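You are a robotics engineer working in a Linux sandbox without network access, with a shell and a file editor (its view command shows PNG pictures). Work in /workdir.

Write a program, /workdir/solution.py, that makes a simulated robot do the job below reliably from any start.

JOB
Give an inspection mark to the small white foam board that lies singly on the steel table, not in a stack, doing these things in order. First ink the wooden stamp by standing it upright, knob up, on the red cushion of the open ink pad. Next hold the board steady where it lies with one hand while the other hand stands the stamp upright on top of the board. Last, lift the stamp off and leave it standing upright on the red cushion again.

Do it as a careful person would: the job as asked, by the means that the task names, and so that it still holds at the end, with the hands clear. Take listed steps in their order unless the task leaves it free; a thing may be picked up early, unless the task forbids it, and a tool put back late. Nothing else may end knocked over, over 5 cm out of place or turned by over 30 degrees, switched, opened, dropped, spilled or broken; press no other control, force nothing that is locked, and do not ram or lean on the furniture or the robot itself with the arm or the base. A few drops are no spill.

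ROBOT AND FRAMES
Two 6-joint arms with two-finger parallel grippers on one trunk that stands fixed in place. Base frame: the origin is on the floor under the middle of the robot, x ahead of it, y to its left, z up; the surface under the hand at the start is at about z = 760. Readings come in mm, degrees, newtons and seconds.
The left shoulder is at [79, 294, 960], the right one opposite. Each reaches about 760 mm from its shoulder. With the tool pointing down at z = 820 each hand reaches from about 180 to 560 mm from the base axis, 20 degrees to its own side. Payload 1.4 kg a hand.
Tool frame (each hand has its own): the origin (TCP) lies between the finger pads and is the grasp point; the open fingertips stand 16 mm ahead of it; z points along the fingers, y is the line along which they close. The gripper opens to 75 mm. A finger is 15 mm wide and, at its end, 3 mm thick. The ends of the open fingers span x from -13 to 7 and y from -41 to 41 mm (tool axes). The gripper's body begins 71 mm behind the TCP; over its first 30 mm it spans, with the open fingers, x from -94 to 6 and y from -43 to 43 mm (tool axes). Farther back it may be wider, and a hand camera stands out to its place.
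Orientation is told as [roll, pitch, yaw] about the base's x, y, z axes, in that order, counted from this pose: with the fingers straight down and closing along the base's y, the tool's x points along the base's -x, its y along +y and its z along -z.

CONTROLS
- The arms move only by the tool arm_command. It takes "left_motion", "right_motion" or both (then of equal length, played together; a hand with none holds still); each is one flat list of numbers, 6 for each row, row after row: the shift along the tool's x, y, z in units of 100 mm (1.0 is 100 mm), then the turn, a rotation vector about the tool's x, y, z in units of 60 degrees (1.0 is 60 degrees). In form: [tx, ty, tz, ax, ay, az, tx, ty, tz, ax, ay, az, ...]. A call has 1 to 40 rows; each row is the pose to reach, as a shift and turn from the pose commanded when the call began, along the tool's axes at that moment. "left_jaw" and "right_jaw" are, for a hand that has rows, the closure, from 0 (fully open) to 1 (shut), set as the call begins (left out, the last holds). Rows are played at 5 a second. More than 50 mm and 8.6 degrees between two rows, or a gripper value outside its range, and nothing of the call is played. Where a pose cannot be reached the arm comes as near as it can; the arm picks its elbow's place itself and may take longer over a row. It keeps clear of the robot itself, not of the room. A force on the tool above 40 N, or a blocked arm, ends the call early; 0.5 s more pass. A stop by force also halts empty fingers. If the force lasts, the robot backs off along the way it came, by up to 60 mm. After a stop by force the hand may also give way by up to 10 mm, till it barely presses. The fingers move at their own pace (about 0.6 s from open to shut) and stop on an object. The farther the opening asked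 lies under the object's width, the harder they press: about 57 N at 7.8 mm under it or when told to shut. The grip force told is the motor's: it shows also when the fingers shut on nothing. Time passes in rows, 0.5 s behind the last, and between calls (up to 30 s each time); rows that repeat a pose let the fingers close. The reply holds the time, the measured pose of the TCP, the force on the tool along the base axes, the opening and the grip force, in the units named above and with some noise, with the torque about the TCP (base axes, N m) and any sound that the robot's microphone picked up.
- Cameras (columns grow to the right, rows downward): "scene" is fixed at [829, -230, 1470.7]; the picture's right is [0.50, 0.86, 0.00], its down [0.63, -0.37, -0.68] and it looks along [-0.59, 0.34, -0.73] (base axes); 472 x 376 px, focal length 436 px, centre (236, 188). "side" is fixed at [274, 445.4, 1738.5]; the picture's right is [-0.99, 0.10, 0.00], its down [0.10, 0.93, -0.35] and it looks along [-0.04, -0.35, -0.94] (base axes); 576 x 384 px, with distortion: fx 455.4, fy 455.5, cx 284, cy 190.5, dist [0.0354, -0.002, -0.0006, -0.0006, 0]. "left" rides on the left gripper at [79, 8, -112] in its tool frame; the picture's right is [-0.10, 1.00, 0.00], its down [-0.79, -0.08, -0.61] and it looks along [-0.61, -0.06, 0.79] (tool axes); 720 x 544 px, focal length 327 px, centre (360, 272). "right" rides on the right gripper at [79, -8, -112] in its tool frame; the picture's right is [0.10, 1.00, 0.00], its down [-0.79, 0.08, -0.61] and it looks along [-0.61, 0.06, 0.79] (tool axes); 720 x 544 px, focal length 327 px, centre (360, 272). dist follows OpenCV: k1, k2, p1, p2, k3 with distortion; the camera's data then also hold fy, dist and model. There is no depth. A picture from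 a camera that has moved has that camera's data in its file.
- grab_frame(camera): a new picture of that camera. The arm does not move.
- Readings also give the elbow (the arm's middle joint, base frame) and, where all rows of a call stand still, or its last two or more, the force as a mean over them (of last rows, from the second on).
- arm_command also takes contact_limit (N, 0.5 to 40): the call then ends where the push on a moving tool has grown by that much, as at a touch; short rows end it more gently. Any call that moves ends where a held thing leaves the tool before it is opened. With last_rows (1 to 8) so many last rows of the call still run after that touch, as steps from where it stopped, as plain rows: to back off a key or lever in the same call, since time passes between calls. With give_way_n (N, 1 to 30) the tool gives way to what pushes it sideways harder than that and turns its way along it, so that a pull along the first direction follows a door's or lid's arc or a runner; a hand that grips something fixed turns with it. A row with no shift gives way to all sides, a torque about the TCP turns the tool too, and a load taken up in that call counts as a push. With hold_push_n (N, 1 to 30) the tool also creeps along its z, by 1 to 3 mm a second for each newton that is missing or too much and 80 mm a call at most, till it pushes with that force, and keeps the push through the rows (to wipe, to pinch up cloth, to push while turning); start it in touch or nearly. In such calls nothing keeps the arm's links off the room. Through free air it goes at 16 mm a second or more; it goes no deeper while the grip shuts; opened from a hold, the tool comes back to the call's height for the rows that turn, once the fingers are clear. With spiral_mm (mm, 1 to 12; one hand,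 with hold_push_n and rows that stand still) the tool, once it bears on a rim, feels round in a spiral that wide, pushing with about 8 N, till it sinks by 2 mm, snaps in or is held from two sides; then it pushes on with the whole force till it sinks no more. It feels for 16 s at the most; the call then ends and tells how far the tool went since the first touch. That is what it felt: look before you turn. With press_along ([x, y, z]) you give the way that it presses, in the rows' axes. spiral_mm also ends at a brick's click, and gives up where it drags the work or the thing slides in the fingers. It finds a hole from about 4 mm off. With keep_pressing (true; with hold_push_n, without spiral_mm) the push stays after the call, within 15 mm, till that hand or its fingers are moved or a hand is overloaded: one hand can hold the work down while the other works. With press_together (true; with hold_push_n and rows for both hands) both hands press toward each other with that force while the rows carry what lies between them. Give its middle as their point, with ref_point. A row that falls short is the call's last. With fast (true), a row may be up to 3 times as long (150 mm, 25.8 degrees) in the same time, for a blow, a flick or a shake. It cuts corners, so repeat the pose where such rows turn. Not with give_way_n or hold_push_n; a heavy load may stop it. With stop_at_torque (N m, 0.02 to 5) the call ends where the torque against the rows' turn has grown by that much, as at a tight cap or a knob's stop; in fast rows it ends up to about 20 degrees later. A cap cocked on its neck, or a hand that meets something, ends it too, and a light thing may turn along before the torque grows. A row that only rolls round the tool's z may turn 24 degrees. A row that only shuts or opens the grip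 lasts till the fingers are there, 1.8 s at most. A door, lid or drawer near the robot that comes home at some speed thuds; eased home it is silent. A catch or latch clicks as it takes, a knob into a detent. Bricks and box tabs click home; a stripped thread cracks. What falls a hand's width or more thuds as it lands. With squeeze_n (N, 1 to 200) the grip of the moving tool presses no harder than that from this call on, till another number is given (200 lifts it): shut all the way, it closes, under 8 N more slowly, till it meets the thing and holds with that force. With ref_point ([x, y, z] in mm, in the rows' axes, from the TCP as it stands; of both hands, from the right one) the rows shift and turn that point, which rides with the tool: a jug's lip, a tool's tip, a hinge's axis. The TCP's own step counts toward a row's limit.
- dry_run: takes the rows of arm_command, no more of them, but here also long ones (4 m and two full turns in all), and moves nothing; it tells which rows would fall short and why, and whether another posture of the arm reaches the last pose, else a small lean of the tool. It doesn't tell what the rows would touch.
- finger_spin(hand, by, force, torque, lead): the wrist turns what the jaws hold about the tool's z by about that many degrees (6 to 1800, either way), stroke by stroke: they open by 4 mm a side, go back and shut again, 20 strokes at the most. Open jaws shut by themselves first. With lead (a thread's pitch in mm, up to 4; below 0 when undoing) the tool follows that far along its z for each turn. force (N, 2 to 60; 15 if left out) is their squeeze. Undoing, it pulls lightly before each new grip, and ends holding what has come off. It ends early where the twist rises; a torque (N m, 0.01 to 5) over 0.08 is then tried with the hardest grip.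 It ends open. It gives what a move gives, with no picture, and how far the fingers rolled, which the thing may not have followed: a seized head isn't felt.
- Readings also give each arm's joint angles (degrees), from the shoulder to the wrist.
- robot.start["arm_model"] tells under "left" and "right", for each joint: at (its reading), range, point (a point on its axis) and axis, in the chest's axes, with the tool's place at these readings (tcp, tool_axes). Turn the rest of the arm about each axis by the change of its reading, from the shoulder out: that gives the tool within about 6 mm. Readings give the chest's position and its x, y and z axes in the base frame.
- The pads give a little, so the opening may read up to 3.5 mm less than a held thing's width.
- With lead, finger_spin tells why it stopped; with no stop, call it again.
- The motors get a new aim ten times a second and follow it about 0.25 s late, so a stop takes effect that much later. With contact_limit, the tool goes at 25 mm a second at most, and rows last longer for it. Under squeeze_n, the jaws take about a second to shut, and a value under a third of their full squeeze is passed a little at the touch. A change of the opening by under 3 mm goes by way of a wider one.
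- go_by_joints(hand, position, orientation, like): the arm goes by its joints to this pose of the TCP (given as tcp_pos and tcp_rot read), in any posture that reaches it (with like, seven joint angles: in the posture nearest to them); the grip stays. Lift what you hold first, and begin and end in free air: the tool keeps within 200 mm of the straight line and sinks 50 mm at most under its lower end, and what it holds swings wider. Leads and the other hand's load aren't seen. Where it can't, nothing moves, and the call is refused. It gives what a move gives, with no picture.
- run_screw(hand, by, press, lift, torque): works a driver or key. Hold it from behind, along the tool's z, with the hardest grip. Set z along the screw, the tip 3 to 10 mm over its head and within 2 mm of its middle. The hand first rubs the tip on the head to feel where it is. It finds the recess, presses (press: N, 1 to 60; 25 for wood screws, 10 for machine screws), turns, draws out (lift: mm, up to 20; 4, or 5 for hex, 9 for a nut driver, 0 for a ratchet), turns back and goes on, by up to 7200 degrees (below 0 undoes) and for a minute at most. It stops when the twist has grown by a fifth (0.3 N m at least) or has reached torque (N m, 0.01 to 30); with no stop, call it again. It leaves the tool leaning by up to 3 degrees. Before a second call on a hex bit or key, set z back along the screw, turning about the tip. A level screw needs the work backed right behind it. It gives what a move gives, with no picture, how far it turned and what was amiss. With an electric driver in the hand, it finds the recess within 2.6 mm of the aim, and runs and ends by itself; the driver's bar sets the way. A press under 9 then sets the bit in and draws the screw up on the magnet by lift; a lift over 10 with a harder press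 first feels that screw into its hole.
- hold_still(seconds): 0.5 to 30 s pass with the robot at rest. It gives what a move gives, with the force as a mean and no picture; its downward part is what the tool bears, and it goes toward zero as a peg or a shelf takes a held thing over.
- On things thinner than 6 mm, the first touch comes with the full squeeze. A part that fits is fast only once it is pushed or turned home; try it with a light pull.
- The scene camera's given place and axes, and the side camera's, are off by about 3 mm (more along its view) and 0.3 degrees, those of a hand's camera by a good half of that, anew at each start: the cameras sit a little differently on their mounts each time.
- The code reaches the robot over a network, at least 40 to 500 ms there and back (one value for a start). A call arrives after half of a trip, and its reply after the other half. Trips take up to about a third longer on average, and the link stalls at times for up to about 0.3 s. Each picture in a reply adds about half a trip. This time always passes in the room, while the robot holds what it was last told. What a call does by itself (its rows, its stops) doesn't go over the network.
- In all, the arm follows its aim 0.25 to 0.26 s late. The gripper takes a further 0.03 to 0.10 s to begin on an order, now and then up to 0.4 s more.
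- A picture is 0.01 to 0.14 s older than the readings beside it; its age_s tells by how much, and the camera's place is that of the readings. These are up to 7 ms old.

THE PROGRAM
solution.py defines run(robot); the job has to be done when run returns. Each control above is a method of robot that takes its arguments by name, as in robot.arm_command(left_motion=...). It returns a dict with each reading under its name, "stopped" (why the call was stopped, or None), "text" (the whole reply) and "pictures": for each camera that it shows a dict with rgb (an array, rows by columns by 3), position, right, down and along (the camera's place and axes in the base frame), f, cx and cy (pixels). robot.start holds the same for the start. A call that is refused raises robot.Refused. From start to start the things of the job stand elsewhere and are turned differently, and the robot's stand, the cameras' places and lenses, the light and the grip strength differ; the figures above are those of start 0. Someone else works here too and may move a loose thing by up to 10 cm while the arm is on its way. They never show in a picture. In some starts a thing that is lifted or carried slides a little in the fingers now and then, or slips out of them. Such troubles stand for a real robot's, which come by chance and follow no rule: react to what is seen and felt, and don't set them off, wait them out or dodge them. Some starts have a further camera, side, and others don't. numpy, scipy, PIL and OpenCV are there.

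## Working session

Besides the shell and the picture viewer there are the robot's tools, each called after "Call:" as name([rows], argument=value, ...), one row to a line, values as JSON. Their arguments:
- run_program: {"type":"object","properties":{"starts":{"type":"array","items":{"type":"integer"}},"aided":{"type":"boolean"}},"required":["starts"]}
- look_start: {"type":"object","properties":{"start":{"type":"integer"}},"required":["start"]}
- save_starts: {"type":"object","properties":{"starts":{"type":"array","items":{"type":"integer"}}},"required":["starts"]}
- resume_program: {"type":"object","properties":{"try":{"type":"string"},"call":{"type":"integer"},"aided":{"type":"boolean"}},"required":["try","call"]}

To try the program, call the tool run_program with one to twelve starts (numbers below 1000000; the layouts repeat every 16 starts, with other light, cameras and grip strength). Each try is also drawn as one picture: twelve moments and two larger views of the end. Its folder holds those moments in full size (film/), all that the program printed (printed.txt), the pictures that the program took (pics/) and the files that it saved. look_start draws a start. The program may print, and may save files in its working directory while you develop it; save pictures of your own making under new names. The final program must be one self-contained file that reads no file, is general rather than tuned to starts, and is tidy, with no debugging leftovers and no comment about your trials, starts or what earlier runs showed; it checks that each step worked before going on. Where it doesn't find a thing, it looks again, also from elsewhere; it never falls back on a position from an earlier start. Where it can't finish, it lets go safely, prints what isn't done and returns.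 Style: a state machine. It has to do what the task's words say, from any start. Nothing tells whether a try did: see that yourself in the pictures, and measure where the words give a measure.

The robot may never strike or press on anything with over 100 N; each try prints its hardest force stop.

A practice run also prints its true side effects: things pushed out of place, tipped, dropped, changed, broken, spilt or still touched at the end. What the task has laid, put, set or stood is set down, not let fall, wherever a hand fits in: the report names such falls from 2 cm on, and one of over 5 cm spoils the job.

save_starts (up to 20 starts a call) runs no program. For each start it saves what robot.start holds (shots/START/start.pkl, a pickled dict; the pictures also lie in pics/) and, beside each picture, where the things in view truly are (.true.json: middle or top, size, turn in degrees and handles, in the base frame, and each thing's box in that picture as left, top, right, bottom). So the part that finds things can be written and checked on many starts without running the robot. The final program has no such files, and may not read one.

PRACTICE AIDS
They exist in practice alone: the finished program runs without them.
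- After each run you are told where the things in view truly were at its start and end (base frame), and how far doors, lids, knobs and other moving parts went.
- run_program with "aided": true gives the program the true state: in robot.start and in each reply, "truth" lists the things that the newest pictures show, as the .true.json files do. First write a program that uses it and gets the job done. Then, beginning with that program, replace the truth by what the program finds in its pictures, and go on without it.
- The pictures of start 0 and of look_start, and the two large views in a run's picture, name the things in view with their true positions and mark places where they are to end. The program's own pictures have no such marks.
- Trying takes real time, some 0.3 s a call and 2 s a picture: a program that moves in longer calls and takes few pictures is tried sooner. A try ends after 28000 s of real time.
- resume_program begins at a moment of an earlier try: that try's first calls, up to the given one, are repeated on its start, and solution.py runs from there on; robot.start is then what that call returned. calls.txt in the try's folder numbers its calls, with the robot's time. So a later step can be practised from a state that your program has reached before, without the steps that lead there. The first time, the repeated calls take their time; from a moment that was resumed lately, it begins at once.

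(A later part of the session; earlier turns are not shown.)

View /workdir/view/m.png

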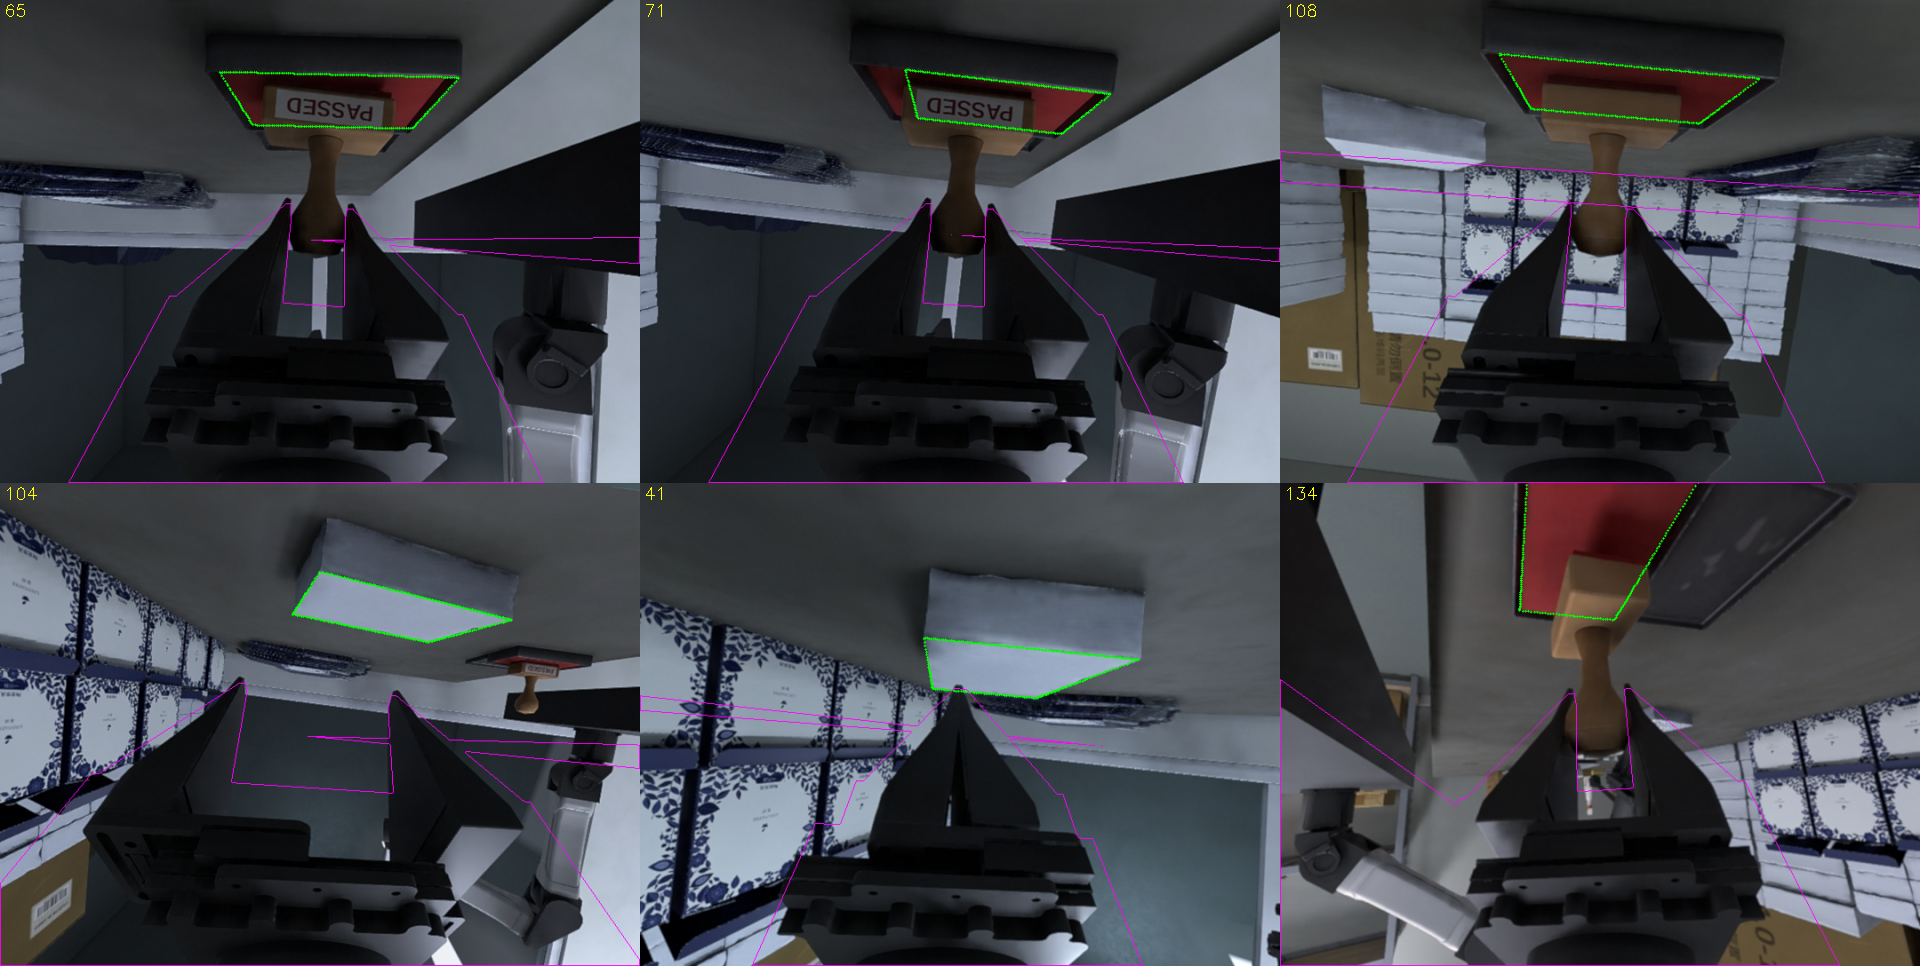

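```bash
cd /workdir && ls && wc -l src/*.py && cat build.py && cat src/f_job.py
```

```text
an1.py
an2.py
an3.py
an4.py
an5.py
an6.py
an7.py
basin.pkl
build.py
common.py
dbg.py
dev.py
e1.py
e2.py
e3.py
ed.py
exp_bo.py
exp_foam.py
exp_fr.py
exp_guard.py
exp_press.py
exp_st.py
exp_t.py
explib.py
flt.py
kin.py
mkflt.py
montage.py
per0.py
pics
runs
rv.py
shots
sm.py
solution.py
src
src_bak_014
src_bak_020
src_bak_022
start0
t_basin.py
t_clut.py
t_cov.py
t_cov2.py
t_cush.py
t_edge.py
t_err.py
t_fixed.py
t_guard.py
t_hand.py
t_held.py
t_k.py
t_lean.py
t_one.py
t_plan.py
t_pressed.py
t_slide.py
t_st.py
view
  199 src/a_geometry.py
  542 src/b_vision.py
   58 src/c_terrain.py
  267 src/d_hands.py
  214 src/e_plans.py
  315 src/f_job.py
 1595 total
import glob,sys
parts=sorted(glob.glob('/workdir/src/*.py'))
if len(sys.argv)>1 and sys.argv[1].startswith('exp'): parts=[p for p in parts if 'f_job' not in p]
s=''.join(open(p).read() for p in parts)
for extra in sys.argv[1:]: s+='\n\n'+open('/workdir/'+extra).read()
open('/workdir/solution.py','w').write(s);compile(s,'solution.py','exec');print(len(s.splitlines()),'lines')


# ---------------------------------------------------------------- the job

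class State(enum.Enum):
    SURVEY = "clear the hands and look over the table"
    FETCH = "take the stamp"
    STOP_OVER = "stand the stamp where it is easier to take"
    INK = "ink the stamp on the cushion"
    HOLD = "hold the board"
    MARK = "stand the stamp on the held board"
    RETURN = "leave the stamp on the cushion"
    RECOVER = "free the hands"
    DONE = "done"


MAX_STEPS, MAX_SETBACKS, MAX_REPEATS = 90, 12, 4
HOLD_FORCE, FOAM_GIVE = 5.0, 11.0
LOOKOUTS = ((310, 300, 10), (330, 120, 10), (430, 120, 30), (330, -20, 20))     # x, y, tilt

Holding = namedtuple("Holding", "pose idle_force")


def stands_on(stamp, surface, half):
    """Whether the stamp is upright, with its whole foot on that level rectangle."""
    foot = place(stamp, block(STAMP_HALF, 0, 0))
    return (lean(stamp) < 7 and abs(stamp[2, 3] - surface[2, 3]) < 7
            and within(surface, half, foot).min() > -1)


class Job:
    """The state machine. Each state's method returns the next state or raises Setback."""

    def __init__(self, robot):
        self.rig = Rig(robot)
        self.hands = self.rig.hands
        self.things = {}                    # poses; the stamp's is left out while it is held
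        self.clutter = np.zeros(CELLS.shape[:2], bool)
        self.transfer = self.marking = self.holding = None
        self.inked = self.marked = False

    def run(self):
        steps = {State.SURVEY: self.survey, State.FETCH: self.fetch,
                 State.STOP_OVER: self.stop_over, State.INK: self.ink, State.HOLD: self.hold,
                 State.MARK: self.mark, State.RETURN: self.put_back, State.RECOVER: self.recover}
        state, setbacks = State.SURVEY, Counter()
        for _ in range(MAX_STEPS):
            try:
                state = steps[state]()
            except TROUBLES as trouble:
                report = f"Could not {state.value}: {trouble}."
                print(report)
                setbacks[report] += 1
                if setbacks[report] > MAX_REPEATS or sum(setbacks.values()) > MAX_SETBACKS:
                    break
                state = State.RECOVER
            if state is State.DONE:
                print("The board is marked, and the stamp stands on its cushion.")
                return
        self.give_up()

    # ------------------------------------------------------------ states

    def survey(self):
        for hand in sorted(self.hands, key=lambda hand: hand.opening < 5):
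            self.clear_away(hand)
        views = self.locate(("board", "pad", "stamp"), self.hands)
        self.clutter = np.any([clutter_in(view, self.things) for view in views], axis=0)
        if not self.inked or not stands_on(self.things["stamp"], self.things["pad"], TRAY_HALF):
            return State.FETCH
        return State.DONE if self.marked else State.HOLD

    def fetch(self):
        self.transfer, to_cushion = plan_transfer(self.hands, self.things, self.terrain("stamp"))
        self.transfer.hand.other.park(self.terrain())
        if not self.pick(self.transfer.hand, self.transfer.grip):
            return State.FETCH
        if not to_cushion:
            return State.STOP_OVER
        return State.RETURN if self.marked else State.INK

    def stop_over(self):
        self.stand_on_table(self.transfer.hand, self.transfer.goal)
        return State.FETCH

    def ink(self):
        self.stand_on_cushion(self.transfer.hand, self.transfer.goal)
        self.inked = True
        return State.HOLD

    def hold(self):
        self.marking = plan_marking(self.hands, self.things, self.terrain("stamp"), self.terrain())
        holder = self.marking.stamper.other
        holder.other.park(self.terrain())
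        holder.set_opening(FULL_OPENING)
        holder.travel(standoff(self.things["board"] @ self.marking.hold), self.terrain())
        if not self.look(holder, "board"):
            return State.HOLD
        holder.set_opening(0)
        holder.go_in(shift(z=22) @ self.things["board"] @ self.marking.hold)
        if not self.look(holder, "board"):
            return State.HOLD
        self.press_on_board(holder, self.things["board"] @ self.marking.hold)
        return State.MARK

    def mark(self):
        stamper, holder = self.marking.stamper, self.marking.stamper.other
        if not self.pick(stamper, self.marking.grip):
            raise Setback("the stamp has been moved")
        pressed_top = shift(z=-FOAM_GIVE) @ self.things["board"]
        goal = pressed_top @ self.marking.mark
        view = self.carry(stamper, goal)
        stamper.error = error_by_pressed_board(view, pressed_top, stamper.error)
        if not foam_around(view, goal, stamper.error):
            raise Setback("the board is not under the stamp")
        self.require_hold(holder)
        self.stand(stamper, goal)
        if not stands_on(self.things["stamp"], pressed_top, BOARD_HALF):
            raise Setback("the stamp does not stand on the board")
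        self.require_hold(holder)
        self.marked = True
        self.grasp(stamper, self.marking.grip)
        return State.RETURN

    def put_back(self):
        hand = next(hand for hand in self.hands if hand.grip is not None)
        self.stand_on_cushion(hand, self.transfer.goal)
        return State.SURVEY

    def recover(self):
        for hand in self.hands:
            if hand.grip is not None and hand.holds_something():
                self.put_down_nearby(hand)
            hand.grip = None
        return State.SURVEY

    def give_up(self):
        for hand in sorted(self.hands, key=lambda hand: hand.grip is None):
            with contextlib.suppress(*TROUBLES):
                if hand.grip is not None and hand.holds_something():
                    self.lower_and_let_go(hand)
                self.clear_away(hand)
        done = {State.INK: self.inked, State.MARK: self.marked, State.RETURN: False}
        print("Not done: " + "; ".join(state.value for state in done if not done[state]) + ".")
        if lean(self.things.get("stamp", UPRIGHT)) > LEVEL:
            print("The stamp was not upright when last seen.")

    # ------------------------------------------------------------ looking

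    def terrain(self, *without):
        return Terrain(self.things, self.clutter, without)

    def locate(self, names, free_hands):
        """Find the things with the fixed cameras, or else with the free hands' cameras."""
        views = [self.rig.view(camera) for camera in self.rig.fixed_cameras]
        for name, best in find_fixed(views, names, self.things).items():
            for lookout, hand in itertools.product(LOOKOUTS, free_hands):
                if best.quality < LIKELY:
                    best = better(best, self.look_out(hand, lookout, name))
            if best.quality < FAINT:
                raise Setback(f"the {name} is nowhere to be seen")
            self.things[name] = settled(best.pose)
        return views

    def look_out(self, hand, lookout, name):
        x, y, tilt = lookout
        y *= np.sign(ARM_FOOT[hand.name][1])
        azimuth = np.degrees(np.arctan2(y - ARM_FOOT[hand.name][1], x))
        hand.travel(shift(x, y, 990) @ aim(azimuth, tilt), self.terrain())
        sighting = find(hand.view(), name, hand.error, self.things)
        hand.park(self.terrain())
        return sighting

    def look(self, hand, name, view=None):
        """Place a thing and the hand exactly, by its camera; False if the thing has moved."""
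        sighting = find(view or hand.view(), name, hand.error, self.things)
        before = self.things[name]
        if sighting.quality < (LIKELY if moved(before, sighting.pose) else FAINT):
            if hand.grip is None:
                raise Setback(f"the {name} is not where it was")
            self.locate([name], [])
            return False
        self.things[name], hand.error = settled(sighting.pose), sighting.error
        return not moved(before, sighting.pose)

    def look_at_grip(self, hand):
        """Measure how the stamp sits in the fingers; return the view, with the stamp shaded."""
        if not hand.holds_something():
            raise Setback("the stamp is not in the fingers")
        view = hand.view()
        sighting = find_held(view, hand.stamp, hand.error)
        if sighting.quality < FAINT:
            raise Setback("the stamp does not show in the fingers")
        hand.grip = np.linalg.inv(sighting.pose) @ hand.pose
        view.shaded |= view.silhouette(STAMP_PARTS, sighting.pose, hand.error)
        return view

    def require_hold(self, holder):
        force = holder.bearing() - self.holding.idle_force
        if force < HOLD_FORCE / 3 or gap(self.holding.pose, holder.pose)[0] > 8:
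            raise Setback("the board is not held")

    # ------------------------------------------------------------ handling

    def clear_away(self, hand):
        if hand.close_in and hand.opening > 5:
            hand.set_opening(OPENING)
        hand.back_off()
        hand.park(self.terrain())

    def press_on_board(self, holder, pose):
        """Press the fingertips on the board, whose top gives way."""
        holder.settle(shift(z=16) @ pose)
        holder.press(shift(z=5) @ pose, 0)
        idle_force = holder.bearing()
        for push in (HOLD_FORCE, HOLD_FORCE + 2, HOLD_FORCE + 4):
            holder.press(shift(z=-FOAM_GIVE) @ pose, push)
            sunk = pose[2, 3] - holder.pose[2, 3]
            if sunk > 2 * FOAM_GIVE:
                break
            if holder.bearing() - idle_force > 0.75 * HOLD_FORCE:
                self.holding = Holding(holder.pose, idle_force)
                return
        raise Setback("the fingertips do not bear on the board")

    def pick(self, hand, grip):
        """Take the stamp by its knob and lift it; False if it turns out to be elsewhere."""
        hand.back_off()
        hand.set_opening(OPENING)
        hand.travel(standoff(self.things["stamp"] @ grip), self.terrain("stamp"))
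        if not self.look(hand, "stamp"):
            return False
        hand.go_in(self.things["stamp"] @ grip)
        if not self.look(hand, "stamp"):
            return False
        self.grasp(hand, grip)
        return True

    def grasp(self, hand, grip):
        """With the open fingers round the knob, shut them and lift."""
        hand.settle(self.things["stamp"] @ grip)
        hand.set_opening(0)
        if not hand.holds_something():
            raise Setback("the fingers missed the knob")
        hand.grip = np.linalg.inv(self.things.pop("stamp")) @ hand.pose
        hand.glide(shift(z=CLEARANCE) @ hand.pose, SLOW)
        self.look_at_grip(hand)

    def carry(self, hand, goal):
        """Carry the stamp to above the goal; return the hand's view there."""
        terrain = self.terrain()
        path = hand.joints_to(carry_path(hand.stamp, goal, terrain) @ hand.grip)
        hand.require_room(path, terrain)
        hand.follow(path, GENTLE)
        return self.look_at_grip(hand)

    def stand(self, hand, goal):
        """From above the goal, set the stamp down, let go of it and see where it stands."""
        for _ in range(3):
            hand.settle(shift(z=12) @ goal @ hand.grip)
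            hand.touch_down(goal @ hand.grip)
            self.look_at_grip(hand)
            miss = difference(goal, hand.stamp)
            if np.hypot(*miss[:2]) < 8 and np.linalg.norm(miss[3:]) < 9:
                break
            hand.glide(shift(z=CLEARANCE) @ hand.pose, SLOW)
            self.look_at_grip(hand)
        else:
            raise Setback("the stamp does not come down square")
        self.let_go(hand)
        sighting = find_held(hand.view(), self.things["stamp"], hand.error)
        if sighting.quality < FAINT or lean(sighting.pose @ np.linalg.inv(goal)) > 8:
            raise Setback("the stamp did not stay as it was set down")
        self.things["stamp"] = laid_flat(sighting.pose, footing(goal)[2, 3])
        hand.error[2] += goal[2, 3] - sighting.pose[2, 3]

    def let_go(self, hand):
        hand.relax()
        self.things["stamp"], hand.grip = hand.stamp, None
        hand.set_opening(OPENING)

    def stand_on_table(self, hand, goal):
        self.carry(hand, goal)
        self.stand(hand, goal)

    def stand_on_cushion(self, hand, like_pose):
        self.things["pad"] = like(self.things["pad"], like_pose)
        if not any(self.look(hand, "pad", self.carry(hand, self.things["pad"])) for _ in range(3)):
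            raise Setback("the pad is not where it was")
        self.stand(hand, self.things["pad"])
        if not stands_on(self.things["stamp"], self.things["pad"], CUSHION_HALF - 2):
            raise Setback("the stamp is not wholly on the cushion")

    def put_down_nearby(self, hand):
        """Stand the held stamp on a bare spot, or failing that leave it where it is."""
        terrain = self.terrain()
        goals = free_spots(terrain, rest_like(hand.stamp))
        costs = burden(hand, goals @ hand.grip, terrain) + 4 * way_cost(hand.stamp, goals)
        with contextlib.suppress(Setback):
            for (index,) in cheapest(costs, 30):
                if can_carry(hand, hand.grip, hand.stamp, goals[index], terrain):
                    return self.stand_on_table(hand, goals[index])
        if hand.grip is not None and hand.holds_something():
            self.lower_and_let_go(hand)

    def lower_and_let_go(self, hand):
        box = place(hand.stamp, STAMP_BOX)
        drop = box[:, 2].min() - surface_under(box, self.things).max()
        with contextlib.suppress(Setback):
            hand.touch_down(shift(z=-drop) @ hand.pose)
        self.let_go(hand)


def run(robot):
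    Job(robot).run()
```

```bash
cd /workdir && cat src/d_hands.py src/e_plans.py
```

```text
# ---------------------------------------------------------------- moving

BRISK, GENTLE, SLOW = 40.0, 22.0, 8.0   # mm a row
ROW_TURN, ROWS_PER_CALL = 5.0, 40
FULL_OPENING, OPENING, SQUEEZE = 75.0, 62.0, 40.0
CLEARANCE = 20.0                        # of the carried stamp over what lies under it
FINGERTIP = np.array([[-2.0, 0.0, 16.0]])
PARKED = {"left": shift(300, 390, 985) @ aim(15, 8), "right": shift(300, -390, 985) @ aim(-15, 8)}


def line(start, end, count=12):
    """Poses on the straight way from start to end."""
    change = difference(start, end)
    return np.array([nudged(start, share * change) for share in np.linspace(0, 1, count)])


def standoff(tool, share=1.0):
    """The pose from which the hand looks at its work and goes in."""
    return shift(z=20 * share) @ tool @ shift(z=-70 * share)


class Rig:
    """The robot, its latest readings and its cameras."""

    def __init__(self, robot):
        self.robot, self.readings = robot, robot.start
        pictures = robot.start["pictures"]
        self.fixed_cameras = [name for name in ("scene", "side") if name in pictures]
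        self.hands = left, right = [Hand(self, name) for name in HANDS]
        left.other, right.other = right, left

    def call(self, control, **arguments):
        try:
            return getattr(self.robot, control)(**arguments)
        except self.robot.Refused as refusal:
            raise Setback(f"{control} was refused: {refusal}") from None

    def act(self, control, **arguments):
        self.readings = self.call(control, **arguments)

    def picture(self, camera):
        return self.call("grab_frame", camera=camera)["pictures"][camera]

    def view(self, camera):
        """A new View from a fixed camera."""
        view = View(self.picture(camera))
        for hand in self.hands:
            view.shade(*hand.balls(), np.zeros(6))
        return view


class Hand:
    """One arm. It takes true poses, and allows for its error, its friction and its softness."""

    def __init__(self, rig, name):
        self.rig, self.name, self.other = rig, name, None
        self.error = np.zeros(6)                        # nudges the pose as read to the true one
        self.lag = np.array([-JOINT_DRAG, JOINT_DRAG])  # command less reading: falling, rising
        self.push = np.zeros(6)                         # angles commanded on top, to press
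        self.commanded, self.in_step = self.pose_read, False
        self.grip = None                                # the tool in the held stamp's frame
        self.close_in = False                           # whether it is down among the things
        self.failures = []                              # joint angles at which steps have failed
        picture = rig.readings["pictures"][name]
        self.mount = np.linalg.inv(self.pose_read) @ camera_pose(picture)
        self.grey = View(picture, None, self.mount, self.opening).grey

    def reading(self, what):
        return self.rig.readings[f"{self.name}_{what}"]

    @property
    def opening(self):
        return self.reading("grip_width")

    @property
    def pose_read(self):
        roll, pitch, yaw = self.reading("tcp_rot")
        return (shift(*self.reading("tcp_pos")) @ turn("z", yaw) @ turn("y", pitch)
                @ turn("x", roll) @ FINGERS_DOWN)

    @property
    def pose(self):
        return nudged(self.pose_read, self.error)

    @property
    def joints(self):
        return joints_for(self.name, self.pose_read)

    @property
    def joints_commanded(self):
        return joints_for(self.name, self.commanded)

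    @property
    def stamp(self):
        """Pose of the held stamp."""
        return self.pose @ np.linalg.inv(self.grip)

    def joints_to(self, poses):
        return joints_for(self.name, nudged(poses, -self.error))

    def balls(self, joints=None, opening=None):
        """Balls round the arm, where it truly is at these joint angles."""
        centres, radii = arm_balls(self.name, self.joints if joints is None else joints,
                                   self.opening if opening is None else opening)
        return centres + self.error[:3], radii

    def misgivings(self, joints):
        """A cost for postures like those in which a step has failed."""
        return sum(3 * np.exp(-(((joints - failed) / 25) ** 2).sum(-1)) for failed in self.failures)

    def view(self):
        """A new View from this hand's camera."""
        view = View(self.rig.picture(self.name), self.grey, self.mount, self.opening)
        view.hide_beam(self.error)
        view.shade(*self.other.balls(), self.error)
        return view

    def play(self, joints, **options):
        """Command these joint angles, one set a row."""
        tools = tool_at(self.name, joints)
        lead_in = int(max(np.divide(gap(self.commanded, tools[0]), (BRISK, ROW_TURN))))
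        tools = np.vstack([line(self.commanded, tools[0], lead_in + 2)[1:-1], tools])
        for first in range(0, len(tools), ROWS_PER_CALL):
            batch = tools[first:first + ROWS_PER_CALL]
            steps = np.linalg.inv(self.commanded) @ batch
            turns = Rotation.from_matrix(steps[:, :3, :3]).as_rotvec(degrees=True)
            rows = np.c_[steps[:, :3, 3] / 100, turns / 60]
            options[f"{self.name}_motion"] = rows.ravel().tolist()
            self.rig.act("arm_command", **options)
            self.commanded = batch[-1]
            if self.rig.readings["stopped"]:
                self.stopped(self.rig.readings["stopped"])
            if f"{self.name} hand out of reach" in self.rig.readings["text"]:
                self.stopped("a row was out of reach")

    def stopped(self, reason):
        self.commanded, self.in_step, self.push = self.pose_read, False, np.zeros(6)
        raise Setback(f"the {self.name} arm stopped short: {reason}")

    def get_in_step(self):
        """Make the pose last commanded a known one; the hand has to be in free air."""
        if not self.in_step:
            pose = self.pose_read
            self.rig.act("go_by_joints", hand=self.name, position=list(self.reading("tcp_pos")),
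                         orientation=list(self.reading("tcp_rot")),
                         like=list(self.reading("joint angles")))
            self.commanded, self.in_step = pose, True

    def follow(self, path, pace, push=None):
        """Go through the joint angles of path, easing in and out.

        Each joint is commanded ahead by its lag, which builds up as it moves one way. In free air
        the lag is measured at the end; on a way into contact, push holds the angles to add by then.
        """
        path = np.vstack([self.joints, path])
        if not np.isfinite(path).all():
            raise Setback(f"the {self.name} arm does not reach")
        tools = tool_at(self.name, path)
        steps = np.array([gap(*pair) for pair in zip(tools, tools[1:])]) / (pace, ROW_TURN)
        marks = np.r_[0, np.cumsum(steps.max(1) + 1e-6)]
        share = np.linspace(0, 1, int(1.5 * marks[-1]) + 3)
        share = share * share * (3 - 2 * share)
        joints = np.array([np.interp(share * marks[-1], marks, angles) for angles in path.T]).T
        before, self.push = self.push, np.zeros(6) if push is None else push
        leads = [self.joints_commanded - joints[0] - before]
        for step in np.diff(joints, axis=0):
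            leads.append((leads[-1] + LAG_BUILD_UP * step).clip(*self.lag))
        commands = joints[1:] + leads[1:]
        self.play(commands + before + share[1:, None] * (self.push - before))
        if push is not None:
            return
        if gap(tools[-1], self.pose_read)[0] > 30:
            self.stopped("it is far from its aim")
        built_up = self.lag == leads[-1]
        self.lag += 0.35 * built_up * (commands[-1] - self.joints - self.lag)
        self.lag = self.lag.clip(*np.multiply.outer([[-4, 0.2], [-0.2, 4]], JOINT_DRAG))

    def require_room(self, path, terrain):
        """Refuse a path that comes close to the other arm or to the table's things."""
        if not np.isfinite(path).all():
            raise Setback(f"the {self.name} arm does not reach")
        balls = self.balls(np.vstack([self.joints, path]))
        to_other_arm, to_things = room_between(balls, self.other.balls()), terrain.room(*balls)
        for room, least in ((to_other_arm, 8), (to_things, 0)):
            if room.min() < min(least, room[0] - 3):
                raise Setback(f"the {self.name} arm has no room")

    def travel(self, pose, terrain):
        """Go a long way by the joints, in an arch."""
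        self.back_off()
        self.get_in_step()
        share = np.linspace(0, 1, 21)[1:]
        path = self.joints + share[:, None] * (self.joints_to(pose) - self.joints)
        path[:, 1] -= min(6, gap(self.pose, pose)[0] / 40) * np.sin(np.pi * share)
        self.require_room(path, terrain)
        self.follow(path, BRISK)

    def park(self, terrain):
        if gap(self.pose, PARKED[self.name])[0] > 40:
            self.travel(PARKED[self.name], terrain)

    def go_in(self, pose):
        """Go from near the pose's standoff to the pose."""
        self.close_in = True
        halfway = standoff(pose, 0.5)
        way = np.vstack([line(self.pose, halfway)[1:], line(halfway, pose)[1:]])
        self.follow(self.joints_to(way), GENTLE)

    def back_off(self):
        """Leave the things by the way in, or else by raising the shoulder."""
        if self.push.any():
            self.glide(shift(z=CLEARANCE) @ self.pose, SLOW)
        if self.close_in:
            path = self.joints_to(line(self.pose, standoff(self.pose))[1:])
            if not np.isfinite(strain(path)).all():
                path = self.joints - np.linspace(1, 10, 10)[:, None] * np.eye(6)[1]
            self.follow(path, GENTLE)
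            self.close_in = False

    def glide(self, pose, pace=GENTLE):
        """Go in a straight line."""
        self.follow(self.joints_to(line(self.pose, pose)[1:]), pace)

    def settle(self, pose):
        """Go in a straight line and correct until the hand is there."""
        for tolerance in (2, 2, 2.5, 3, 4, 5):
            distance, angle = gap(self.pose, pose)
            if distance < tolerance and angle < tolerance / 2:
                return
            self.glide(pose)
        if gap(self.pose, pose)[0] > 7:
            raise Setback(f"the {self.name} hand does not get to its place")

    def press(self, pose, force):
        """Go to the pose, commanded so far beyond it that the fingertips push straight down."""
        path = self.joints_to(line(self.pose, pose)[1:])
        heights = place(tool_at(self.name, path[-1] + np.eye(7, 6) / 100), FINGERTIP)[:, 0, 2]
        levers = (heights[:6] - heights[6]) / np.radians(0.01) / 1000
        self.follow(path, SLOW / 2, -np.degrees(force * levers / JOINT_STIFFNESS))

    def touch_down(self, pose):
        """Sink to the pose and on, until what is held bears on something."""
        for depth in (6, 11, 16):
            self.press(shift(z=-depth) @ pose, 0)
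            if self.pose[2, 3] > pose[2, 3] - depth + 2.5:
                return
        raise Setback(f"the {self.name} hand met no surface")

    def bearing(self):
        """The upward force on the tool."""
        self.rig.act("hold_still", seconds=0.6)
        return self.reading("mean force")[2]

    def relax(self):
        """Take the push off, without moving."""
        self.play(np.linspace(self.joints_commanded, self.joints + self.lag.mean(0), 4))

    def set_opening(self, opening):
        if abs(self.opening - opening) < 3:
            return
        still = np.tile(self.joints_commanded, (7, 1))
        self.play(still, squeeze_n=SQUEEZE, **{f"{self.name}_jaw": 1 - opening / FULL_OPENING})

    def holds_something(self):
        return 8 < self.opening < KNOB_WIDTH + 6


# ---------------------------------------------------------------- planning

EASY_TRANSFER = 7.0         # cost above which a stop on the table is considered
AWKWARD_TRANSFER = 27.0     # cost above which a stop leads nowhere

Transfer = namedtuple("Transfer", "cost hand grip goal")
Marking = namedtuple("Marking", "cost stamper grip mark hold")


def knob_grips():
    """Poses of the tool on the knob, in the stamp's frame, and how much each is disliked."""
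    on_upright = corners(range(0, 360, 10), (-40, -30, -15, 0, 10, 20, 30, 38, 45, 52), (8, -4))
    on_fallen = corners(range(0, 360, 90), np.r_[-130:-45:7, 46:131:7], (4, -4))
    azimuth, tilt, depth = np.vstack([on_upright, on_fallen]).T
    costs = np.minimum(((tilt - 24) / 22) ** 2, 5) + 4 * (depth < 0)
    return KNOB @ aim(azimuth, tilt) @ shift(4, 0, depth), costs


def block_grips():
    """Poses of the tool across a corner of the block, to move a fallen stamp, and their costs."""
    x, y, slant, roll = corners((-1, 1), (-1, 1), range(-75, 76, 15), (0, 180)).T
    turns = aim(np.degrees(np.arctan2(-y, -x)) + slant, 90) @ turn("z", 90 + roll)
    return shift(20 * x, 4 * y, 11) @ turns @ shift(*-FINGERTIP[0]), np.full(len(x), 9.0)


def board_marks():
    """Poses for the stamp near the middle of the board, in the board's frame, and their costs."""
    x, y, yaw = corners((-24, 0, 24), (-8, 8), range(0, 360, 90)).T
    return shift(x, y) @ turn("z", yaw), (x / 40) ** 2


def board_holds():
    """Poses of the shut hand that presses near the board's edge, in its frame, and their costs."""
    spots = np.vstack([corners((-58, 58), (-33, 0, 33), (0,)), corners((-25, 25), (-35, 35), (0,))])
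    azimuth, tilt, roll = corners(range(0, 360, 15), range(-40, 51, 10), (-70, 0, 70)).T
    turns = aim(azimuth, tilt) @ turn("z", roll)
    costs = (lean(turns @ FINGERS_DOWN) / 35) ** 2 + 12 * np.abs(turns[:, 2, 1])
    poses = shift(*spots.T)[:, None] @ turns @ shift(*-FINGERTIP[0])
    return poses.reshape(-1, 4, 4), np.tile(costs, len(spots))


GRIPS, GRIP_COSTS = map(np.concatenate, zip(knob_grips(), block_grips()))
MARKS, MARK_COSTS = board_marks()
HOLDS, HOLD_COSTS = board_holds()


def burden(hand, tools, terrain, opening=OPENING, touching=0):
    """How awkward the tool poses are; touching counts the balls of each finger that may touch."""
    joints = hand.joints_to(tools)
    costs = strain(joints)
    possible = np.isfinite(costs)
    centres, radii = hand.balls(joints[possible], opening)
    free = np.r_[:ARM_BALL_COUNT, ARM_BALL_COUNT + 2 * touching:len(radii)]
    room = terrain.room(centres[:, free], radii[free])
    costs[possible] += np.where(room > 0, ((16 - room).clip(0) / 10) ** 2, np.inf)
    costs[possible] += hand.misgivings(joints[possible])
    return costs


def blindness(hand, tools, work):
    """The cost of the beam hiding the work (its x) from the hand's camera at the tool poses."""
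    hidden = beam_shadow((tools @ hand.mount)[..., :3, 3]) - (work - 45)
    return np.minimum(hidden.clip(0) / 12, 4) ** 2


def access(hand, tools, terrain, **options):
    """The burden of going in to the tool poses."""
    costs = burden(hand, tools, terrain, **options)
    possible = np.isfinite(costs)
    tools, work = tools[possible], tools[possible][:, 0, 3]
    costs[possible] += (burden(hand, standoff(tools), terrain) / 4 + blindness(hand, tools, work)
                        + blindness(hand, standoff(tools), work))
    return costs


def usable_grips(hand, stamp, terrain):
    """The grips by which the hand can take or leave the stamp at that pose, and their costs."""
    costs = GRIP_COSTS + access(hand, stamp @ GRIPS, terrain)
    return GRIPS[np.isfinite(costs)], costs[np.isfinite(costs)]


def carry_path(start, goal, terrain):
    """Poses of the stamp on the straight way to above its goal, low over what lies there."""
    distance, angle = gap(start @ KNOB, goal @ KNOB)
    count = 2 + int(distance / 15 + angle / 8)
    poses = line(start @ KNOB, goal @ KNOB, count) @ np.linalg.inv(KNOB)
    boxes = place(poses, STAMP_BOX)
    middles = boxes.mean(1)[:, :2]
    ground = (terrain.height(middles, 45) - 0.8 * cdist(middles, middles)).max(1)
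    return shift(z=ground + CLEARANCE - boxes[..., 2].min(1)) @ poses


def can_carry(hand, grip, start, goal, terrain):
    return np.isfinite(burden(hand, carry_path(start, goal, terrain) @ grip, terrain)).all()


def cheapest(costs, count):
    """Indices of the least finite costs in an array, the least first."""
    order = np.argsort(costs, axis=None)[:min(count, np.isfinite(costs).sum())]
    return zip(*np.unravel_index(order, costs.shape))


def best_transfer(hands, stamp, goals, goal_costs, terrain):
    """The easiest way for one hand to take the stamp to one of the goals."""
    best = Transfer(np.inf, None, None, None)
    for hand in hands:
        grips, grip_costs = usable_grips(hand, stamp, terrain)
        costs = grip_costs + access(hand, goals[:, None] @ grips, terrain) + goal_costs[:, None]
        for goal, grip in cheapest(costs, 60):
            if costs[goal, grip] >= best.cost:
                break
            if can_carry(hand, grips[grip], stamp, goals[goal], terrain):
                best = Transfer(costs[goal, grip], hand, grips[grip], goals[goal])
    return best


def free_spots(terrain, rest):
    """Poses for the stamp, resting that way, on bare parts of the table."""
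    spots = corners(range(235, 480, 45), range(-225, 320, 45), (TABLE,))
    spots = spots[terrain.height(spots, 62) == TABLE]
    middle = place(rest, STAMP_BOX).mean(0)
    turns = turn("z", np.arange(0, 360, 30)) @ shift(-middle[0], -middle[1]) @ rest
    return (shift(*spots.T)[:, None] @ turns).reshape(-1, 4, 4)


def way_cost(start, goals):
    return np.linalg.norm(goals[:, :2, 3] - start[:2, 3], axis=1) / 200


def best_relay(hands, stamp, rest, targets, terrain):
    """The easiest Transfer to a bare spot from which the stamp can go on to one of the targets."""
    spots, balls = free_spots(terrain, rest), hand_balls(OPENING)
    spots = spots[way_cost(stamp, spots) > 0.15]
    above_table = (place(rest @ GRIPS, balls[:, :3])[..., 2] > balls[:, 3]).all(1)
    grips, onward = GRIPS[above_table], np.full(len(spots), np.inf)
    for hand in hands:
        costs = access(hand, targets[:, None] @ grips, terrain).min(0, initial=np.inf)
        for grip, cost in zip(grips, costs + GRIP_COSTS[above_table]):
            if cost < AWKWARD_TRANSFER:
                onward = np.minimum(onward, cost + access(hand, spots @ grip, terrain))
    spots, onward = spots[onward < AWKWARD_TRANSFER], onward[onward < AWKWARD_TRANSFER]
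    return best_transfer(hands, stamp, spots, onward + way_cost(stamp, spots), terrain)


def plan_transfer(hands, things, terrain):
    """The next Transfer toward the cushion, and whether it ends there."""
    stamp, cushion = things["stamp"], things["pad"] @ EITHER_WAY
    direct = best_transfer(hands, stamp, cushion, np.zeros(2), terrain)
    if direct.cost < EASY_TRANSFER:
        return direct, True
    relay = best_relay(hands, stamp, UPRIGHT, cushion, terrain)
    if direct.hand and direct.cost < relay.cost + 2:
        return direct, True
    if not relay.hand:
        upright_spots = free_spots(terrain, UPRIGHT)[::5]
        relay = best_relay(hands, stamp, rest_like(stamp), upright_spots, terrain)
    if not relay.hand:
        raise Setback("no hand can take the stamp where it lies")
    return relay, False


def hand_part(hand, tools, opening):
    """The balls of forearm, wrist and hand at the tool poses."""
    centres, radii = hand.balls(hand.joints_to(tools), opening)
    return centres[..., UPPER_BALL_COUNT:, :], radii[UPPER_BALL_COUNT:]


def best_hold(holders, costs, obstacles, limit):
    """Index and cost of the best holding posture beside the obstacles, if under the limit."""
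    among, room = np.flatnonzero(costs < limit), np.full(len(costs), np.inf)
    for (centres, radii), few in itertools.product(obstacles, (slice(0, None, 3), slice(None))):
        if not len(among):
            return None
        near = room_between((holders[0][among, few], holders[1][few]),
                            (centres[..., few, :], radii[few]))
        room[among] = np.minimum(room[among], near)
        totals = costs + np.where(room > 12, ((38 - room).clip(0) / 11) ** 2, np.inf)
        among = among[totals[among] < limit]
    return min(zip(among, totals[among]), key=lambda pair: pair[1], default=None)


def plan_marking(hands, things, terrain, terrain_with_stamp):
    """Who stamps by which grip, and where on the board the stamp and the holding hand go."""
    stamp, board = things["stamp"], things["board"]
    best = Marking(30.0, None, None, None, None)
    for stamper in hands:
        grips, grip_costs = usable_grips(stamper, stamp, terrain)
        tools = board @ MARKS[:, None] @ grips
        costs = grip_costs + access(stamper, tools, terrain) + MARK_COSTS[:, None]
        hold_costs = HOLD_COSTS + access(stamper.other, board @ HOLDS, terrain_with_stamp,
                                         opening=0, touching=4)
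        holds, hold_costs = HOLDS[np.isfinite(hold_costs)], hold_costs[np.isfinite(hold_costs)]
        holders, tried = hand_part(stamper.other, board @ holds, 0), set()
        for mark, grip in cheapest(costs, 1500):
            limit, key = best.cost - costs[mark, grip] - 0.5, tuple(tools[mark, grip].round(1).flat)
            if limit < 0 or key in tried:
                continue
            path = carry_path(stamp, board @ MARKS[mark], terrain) @ grips[grip]
            if not np.isfinite(burden(stamper, path, terrain)).all():
                continue
            tried.add(key)
            foot = place(board @ MARKS[mark], corners((-14, 14), (0,), (12,))), np.full(2, 12.0)
            way = np.vstack([path[::3], standoff(stamp @ grips[grip])[None]])
            obstacles = (hand_part(stamper, tools[mark, grip], OPENING), foot,
                         hand_part(stamper, way, OPENING))
            found = best_hold(holders, hold_costs, obstacles, limit)
            if found:
                best = Marking(costs[mark, grip] + found[1], stamper, grips[grip], MARKS[mark],
                               holds[found[0]])
    if best.stamper is None:
        raise Setback("the two hands find no room on the board")
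    return best
```

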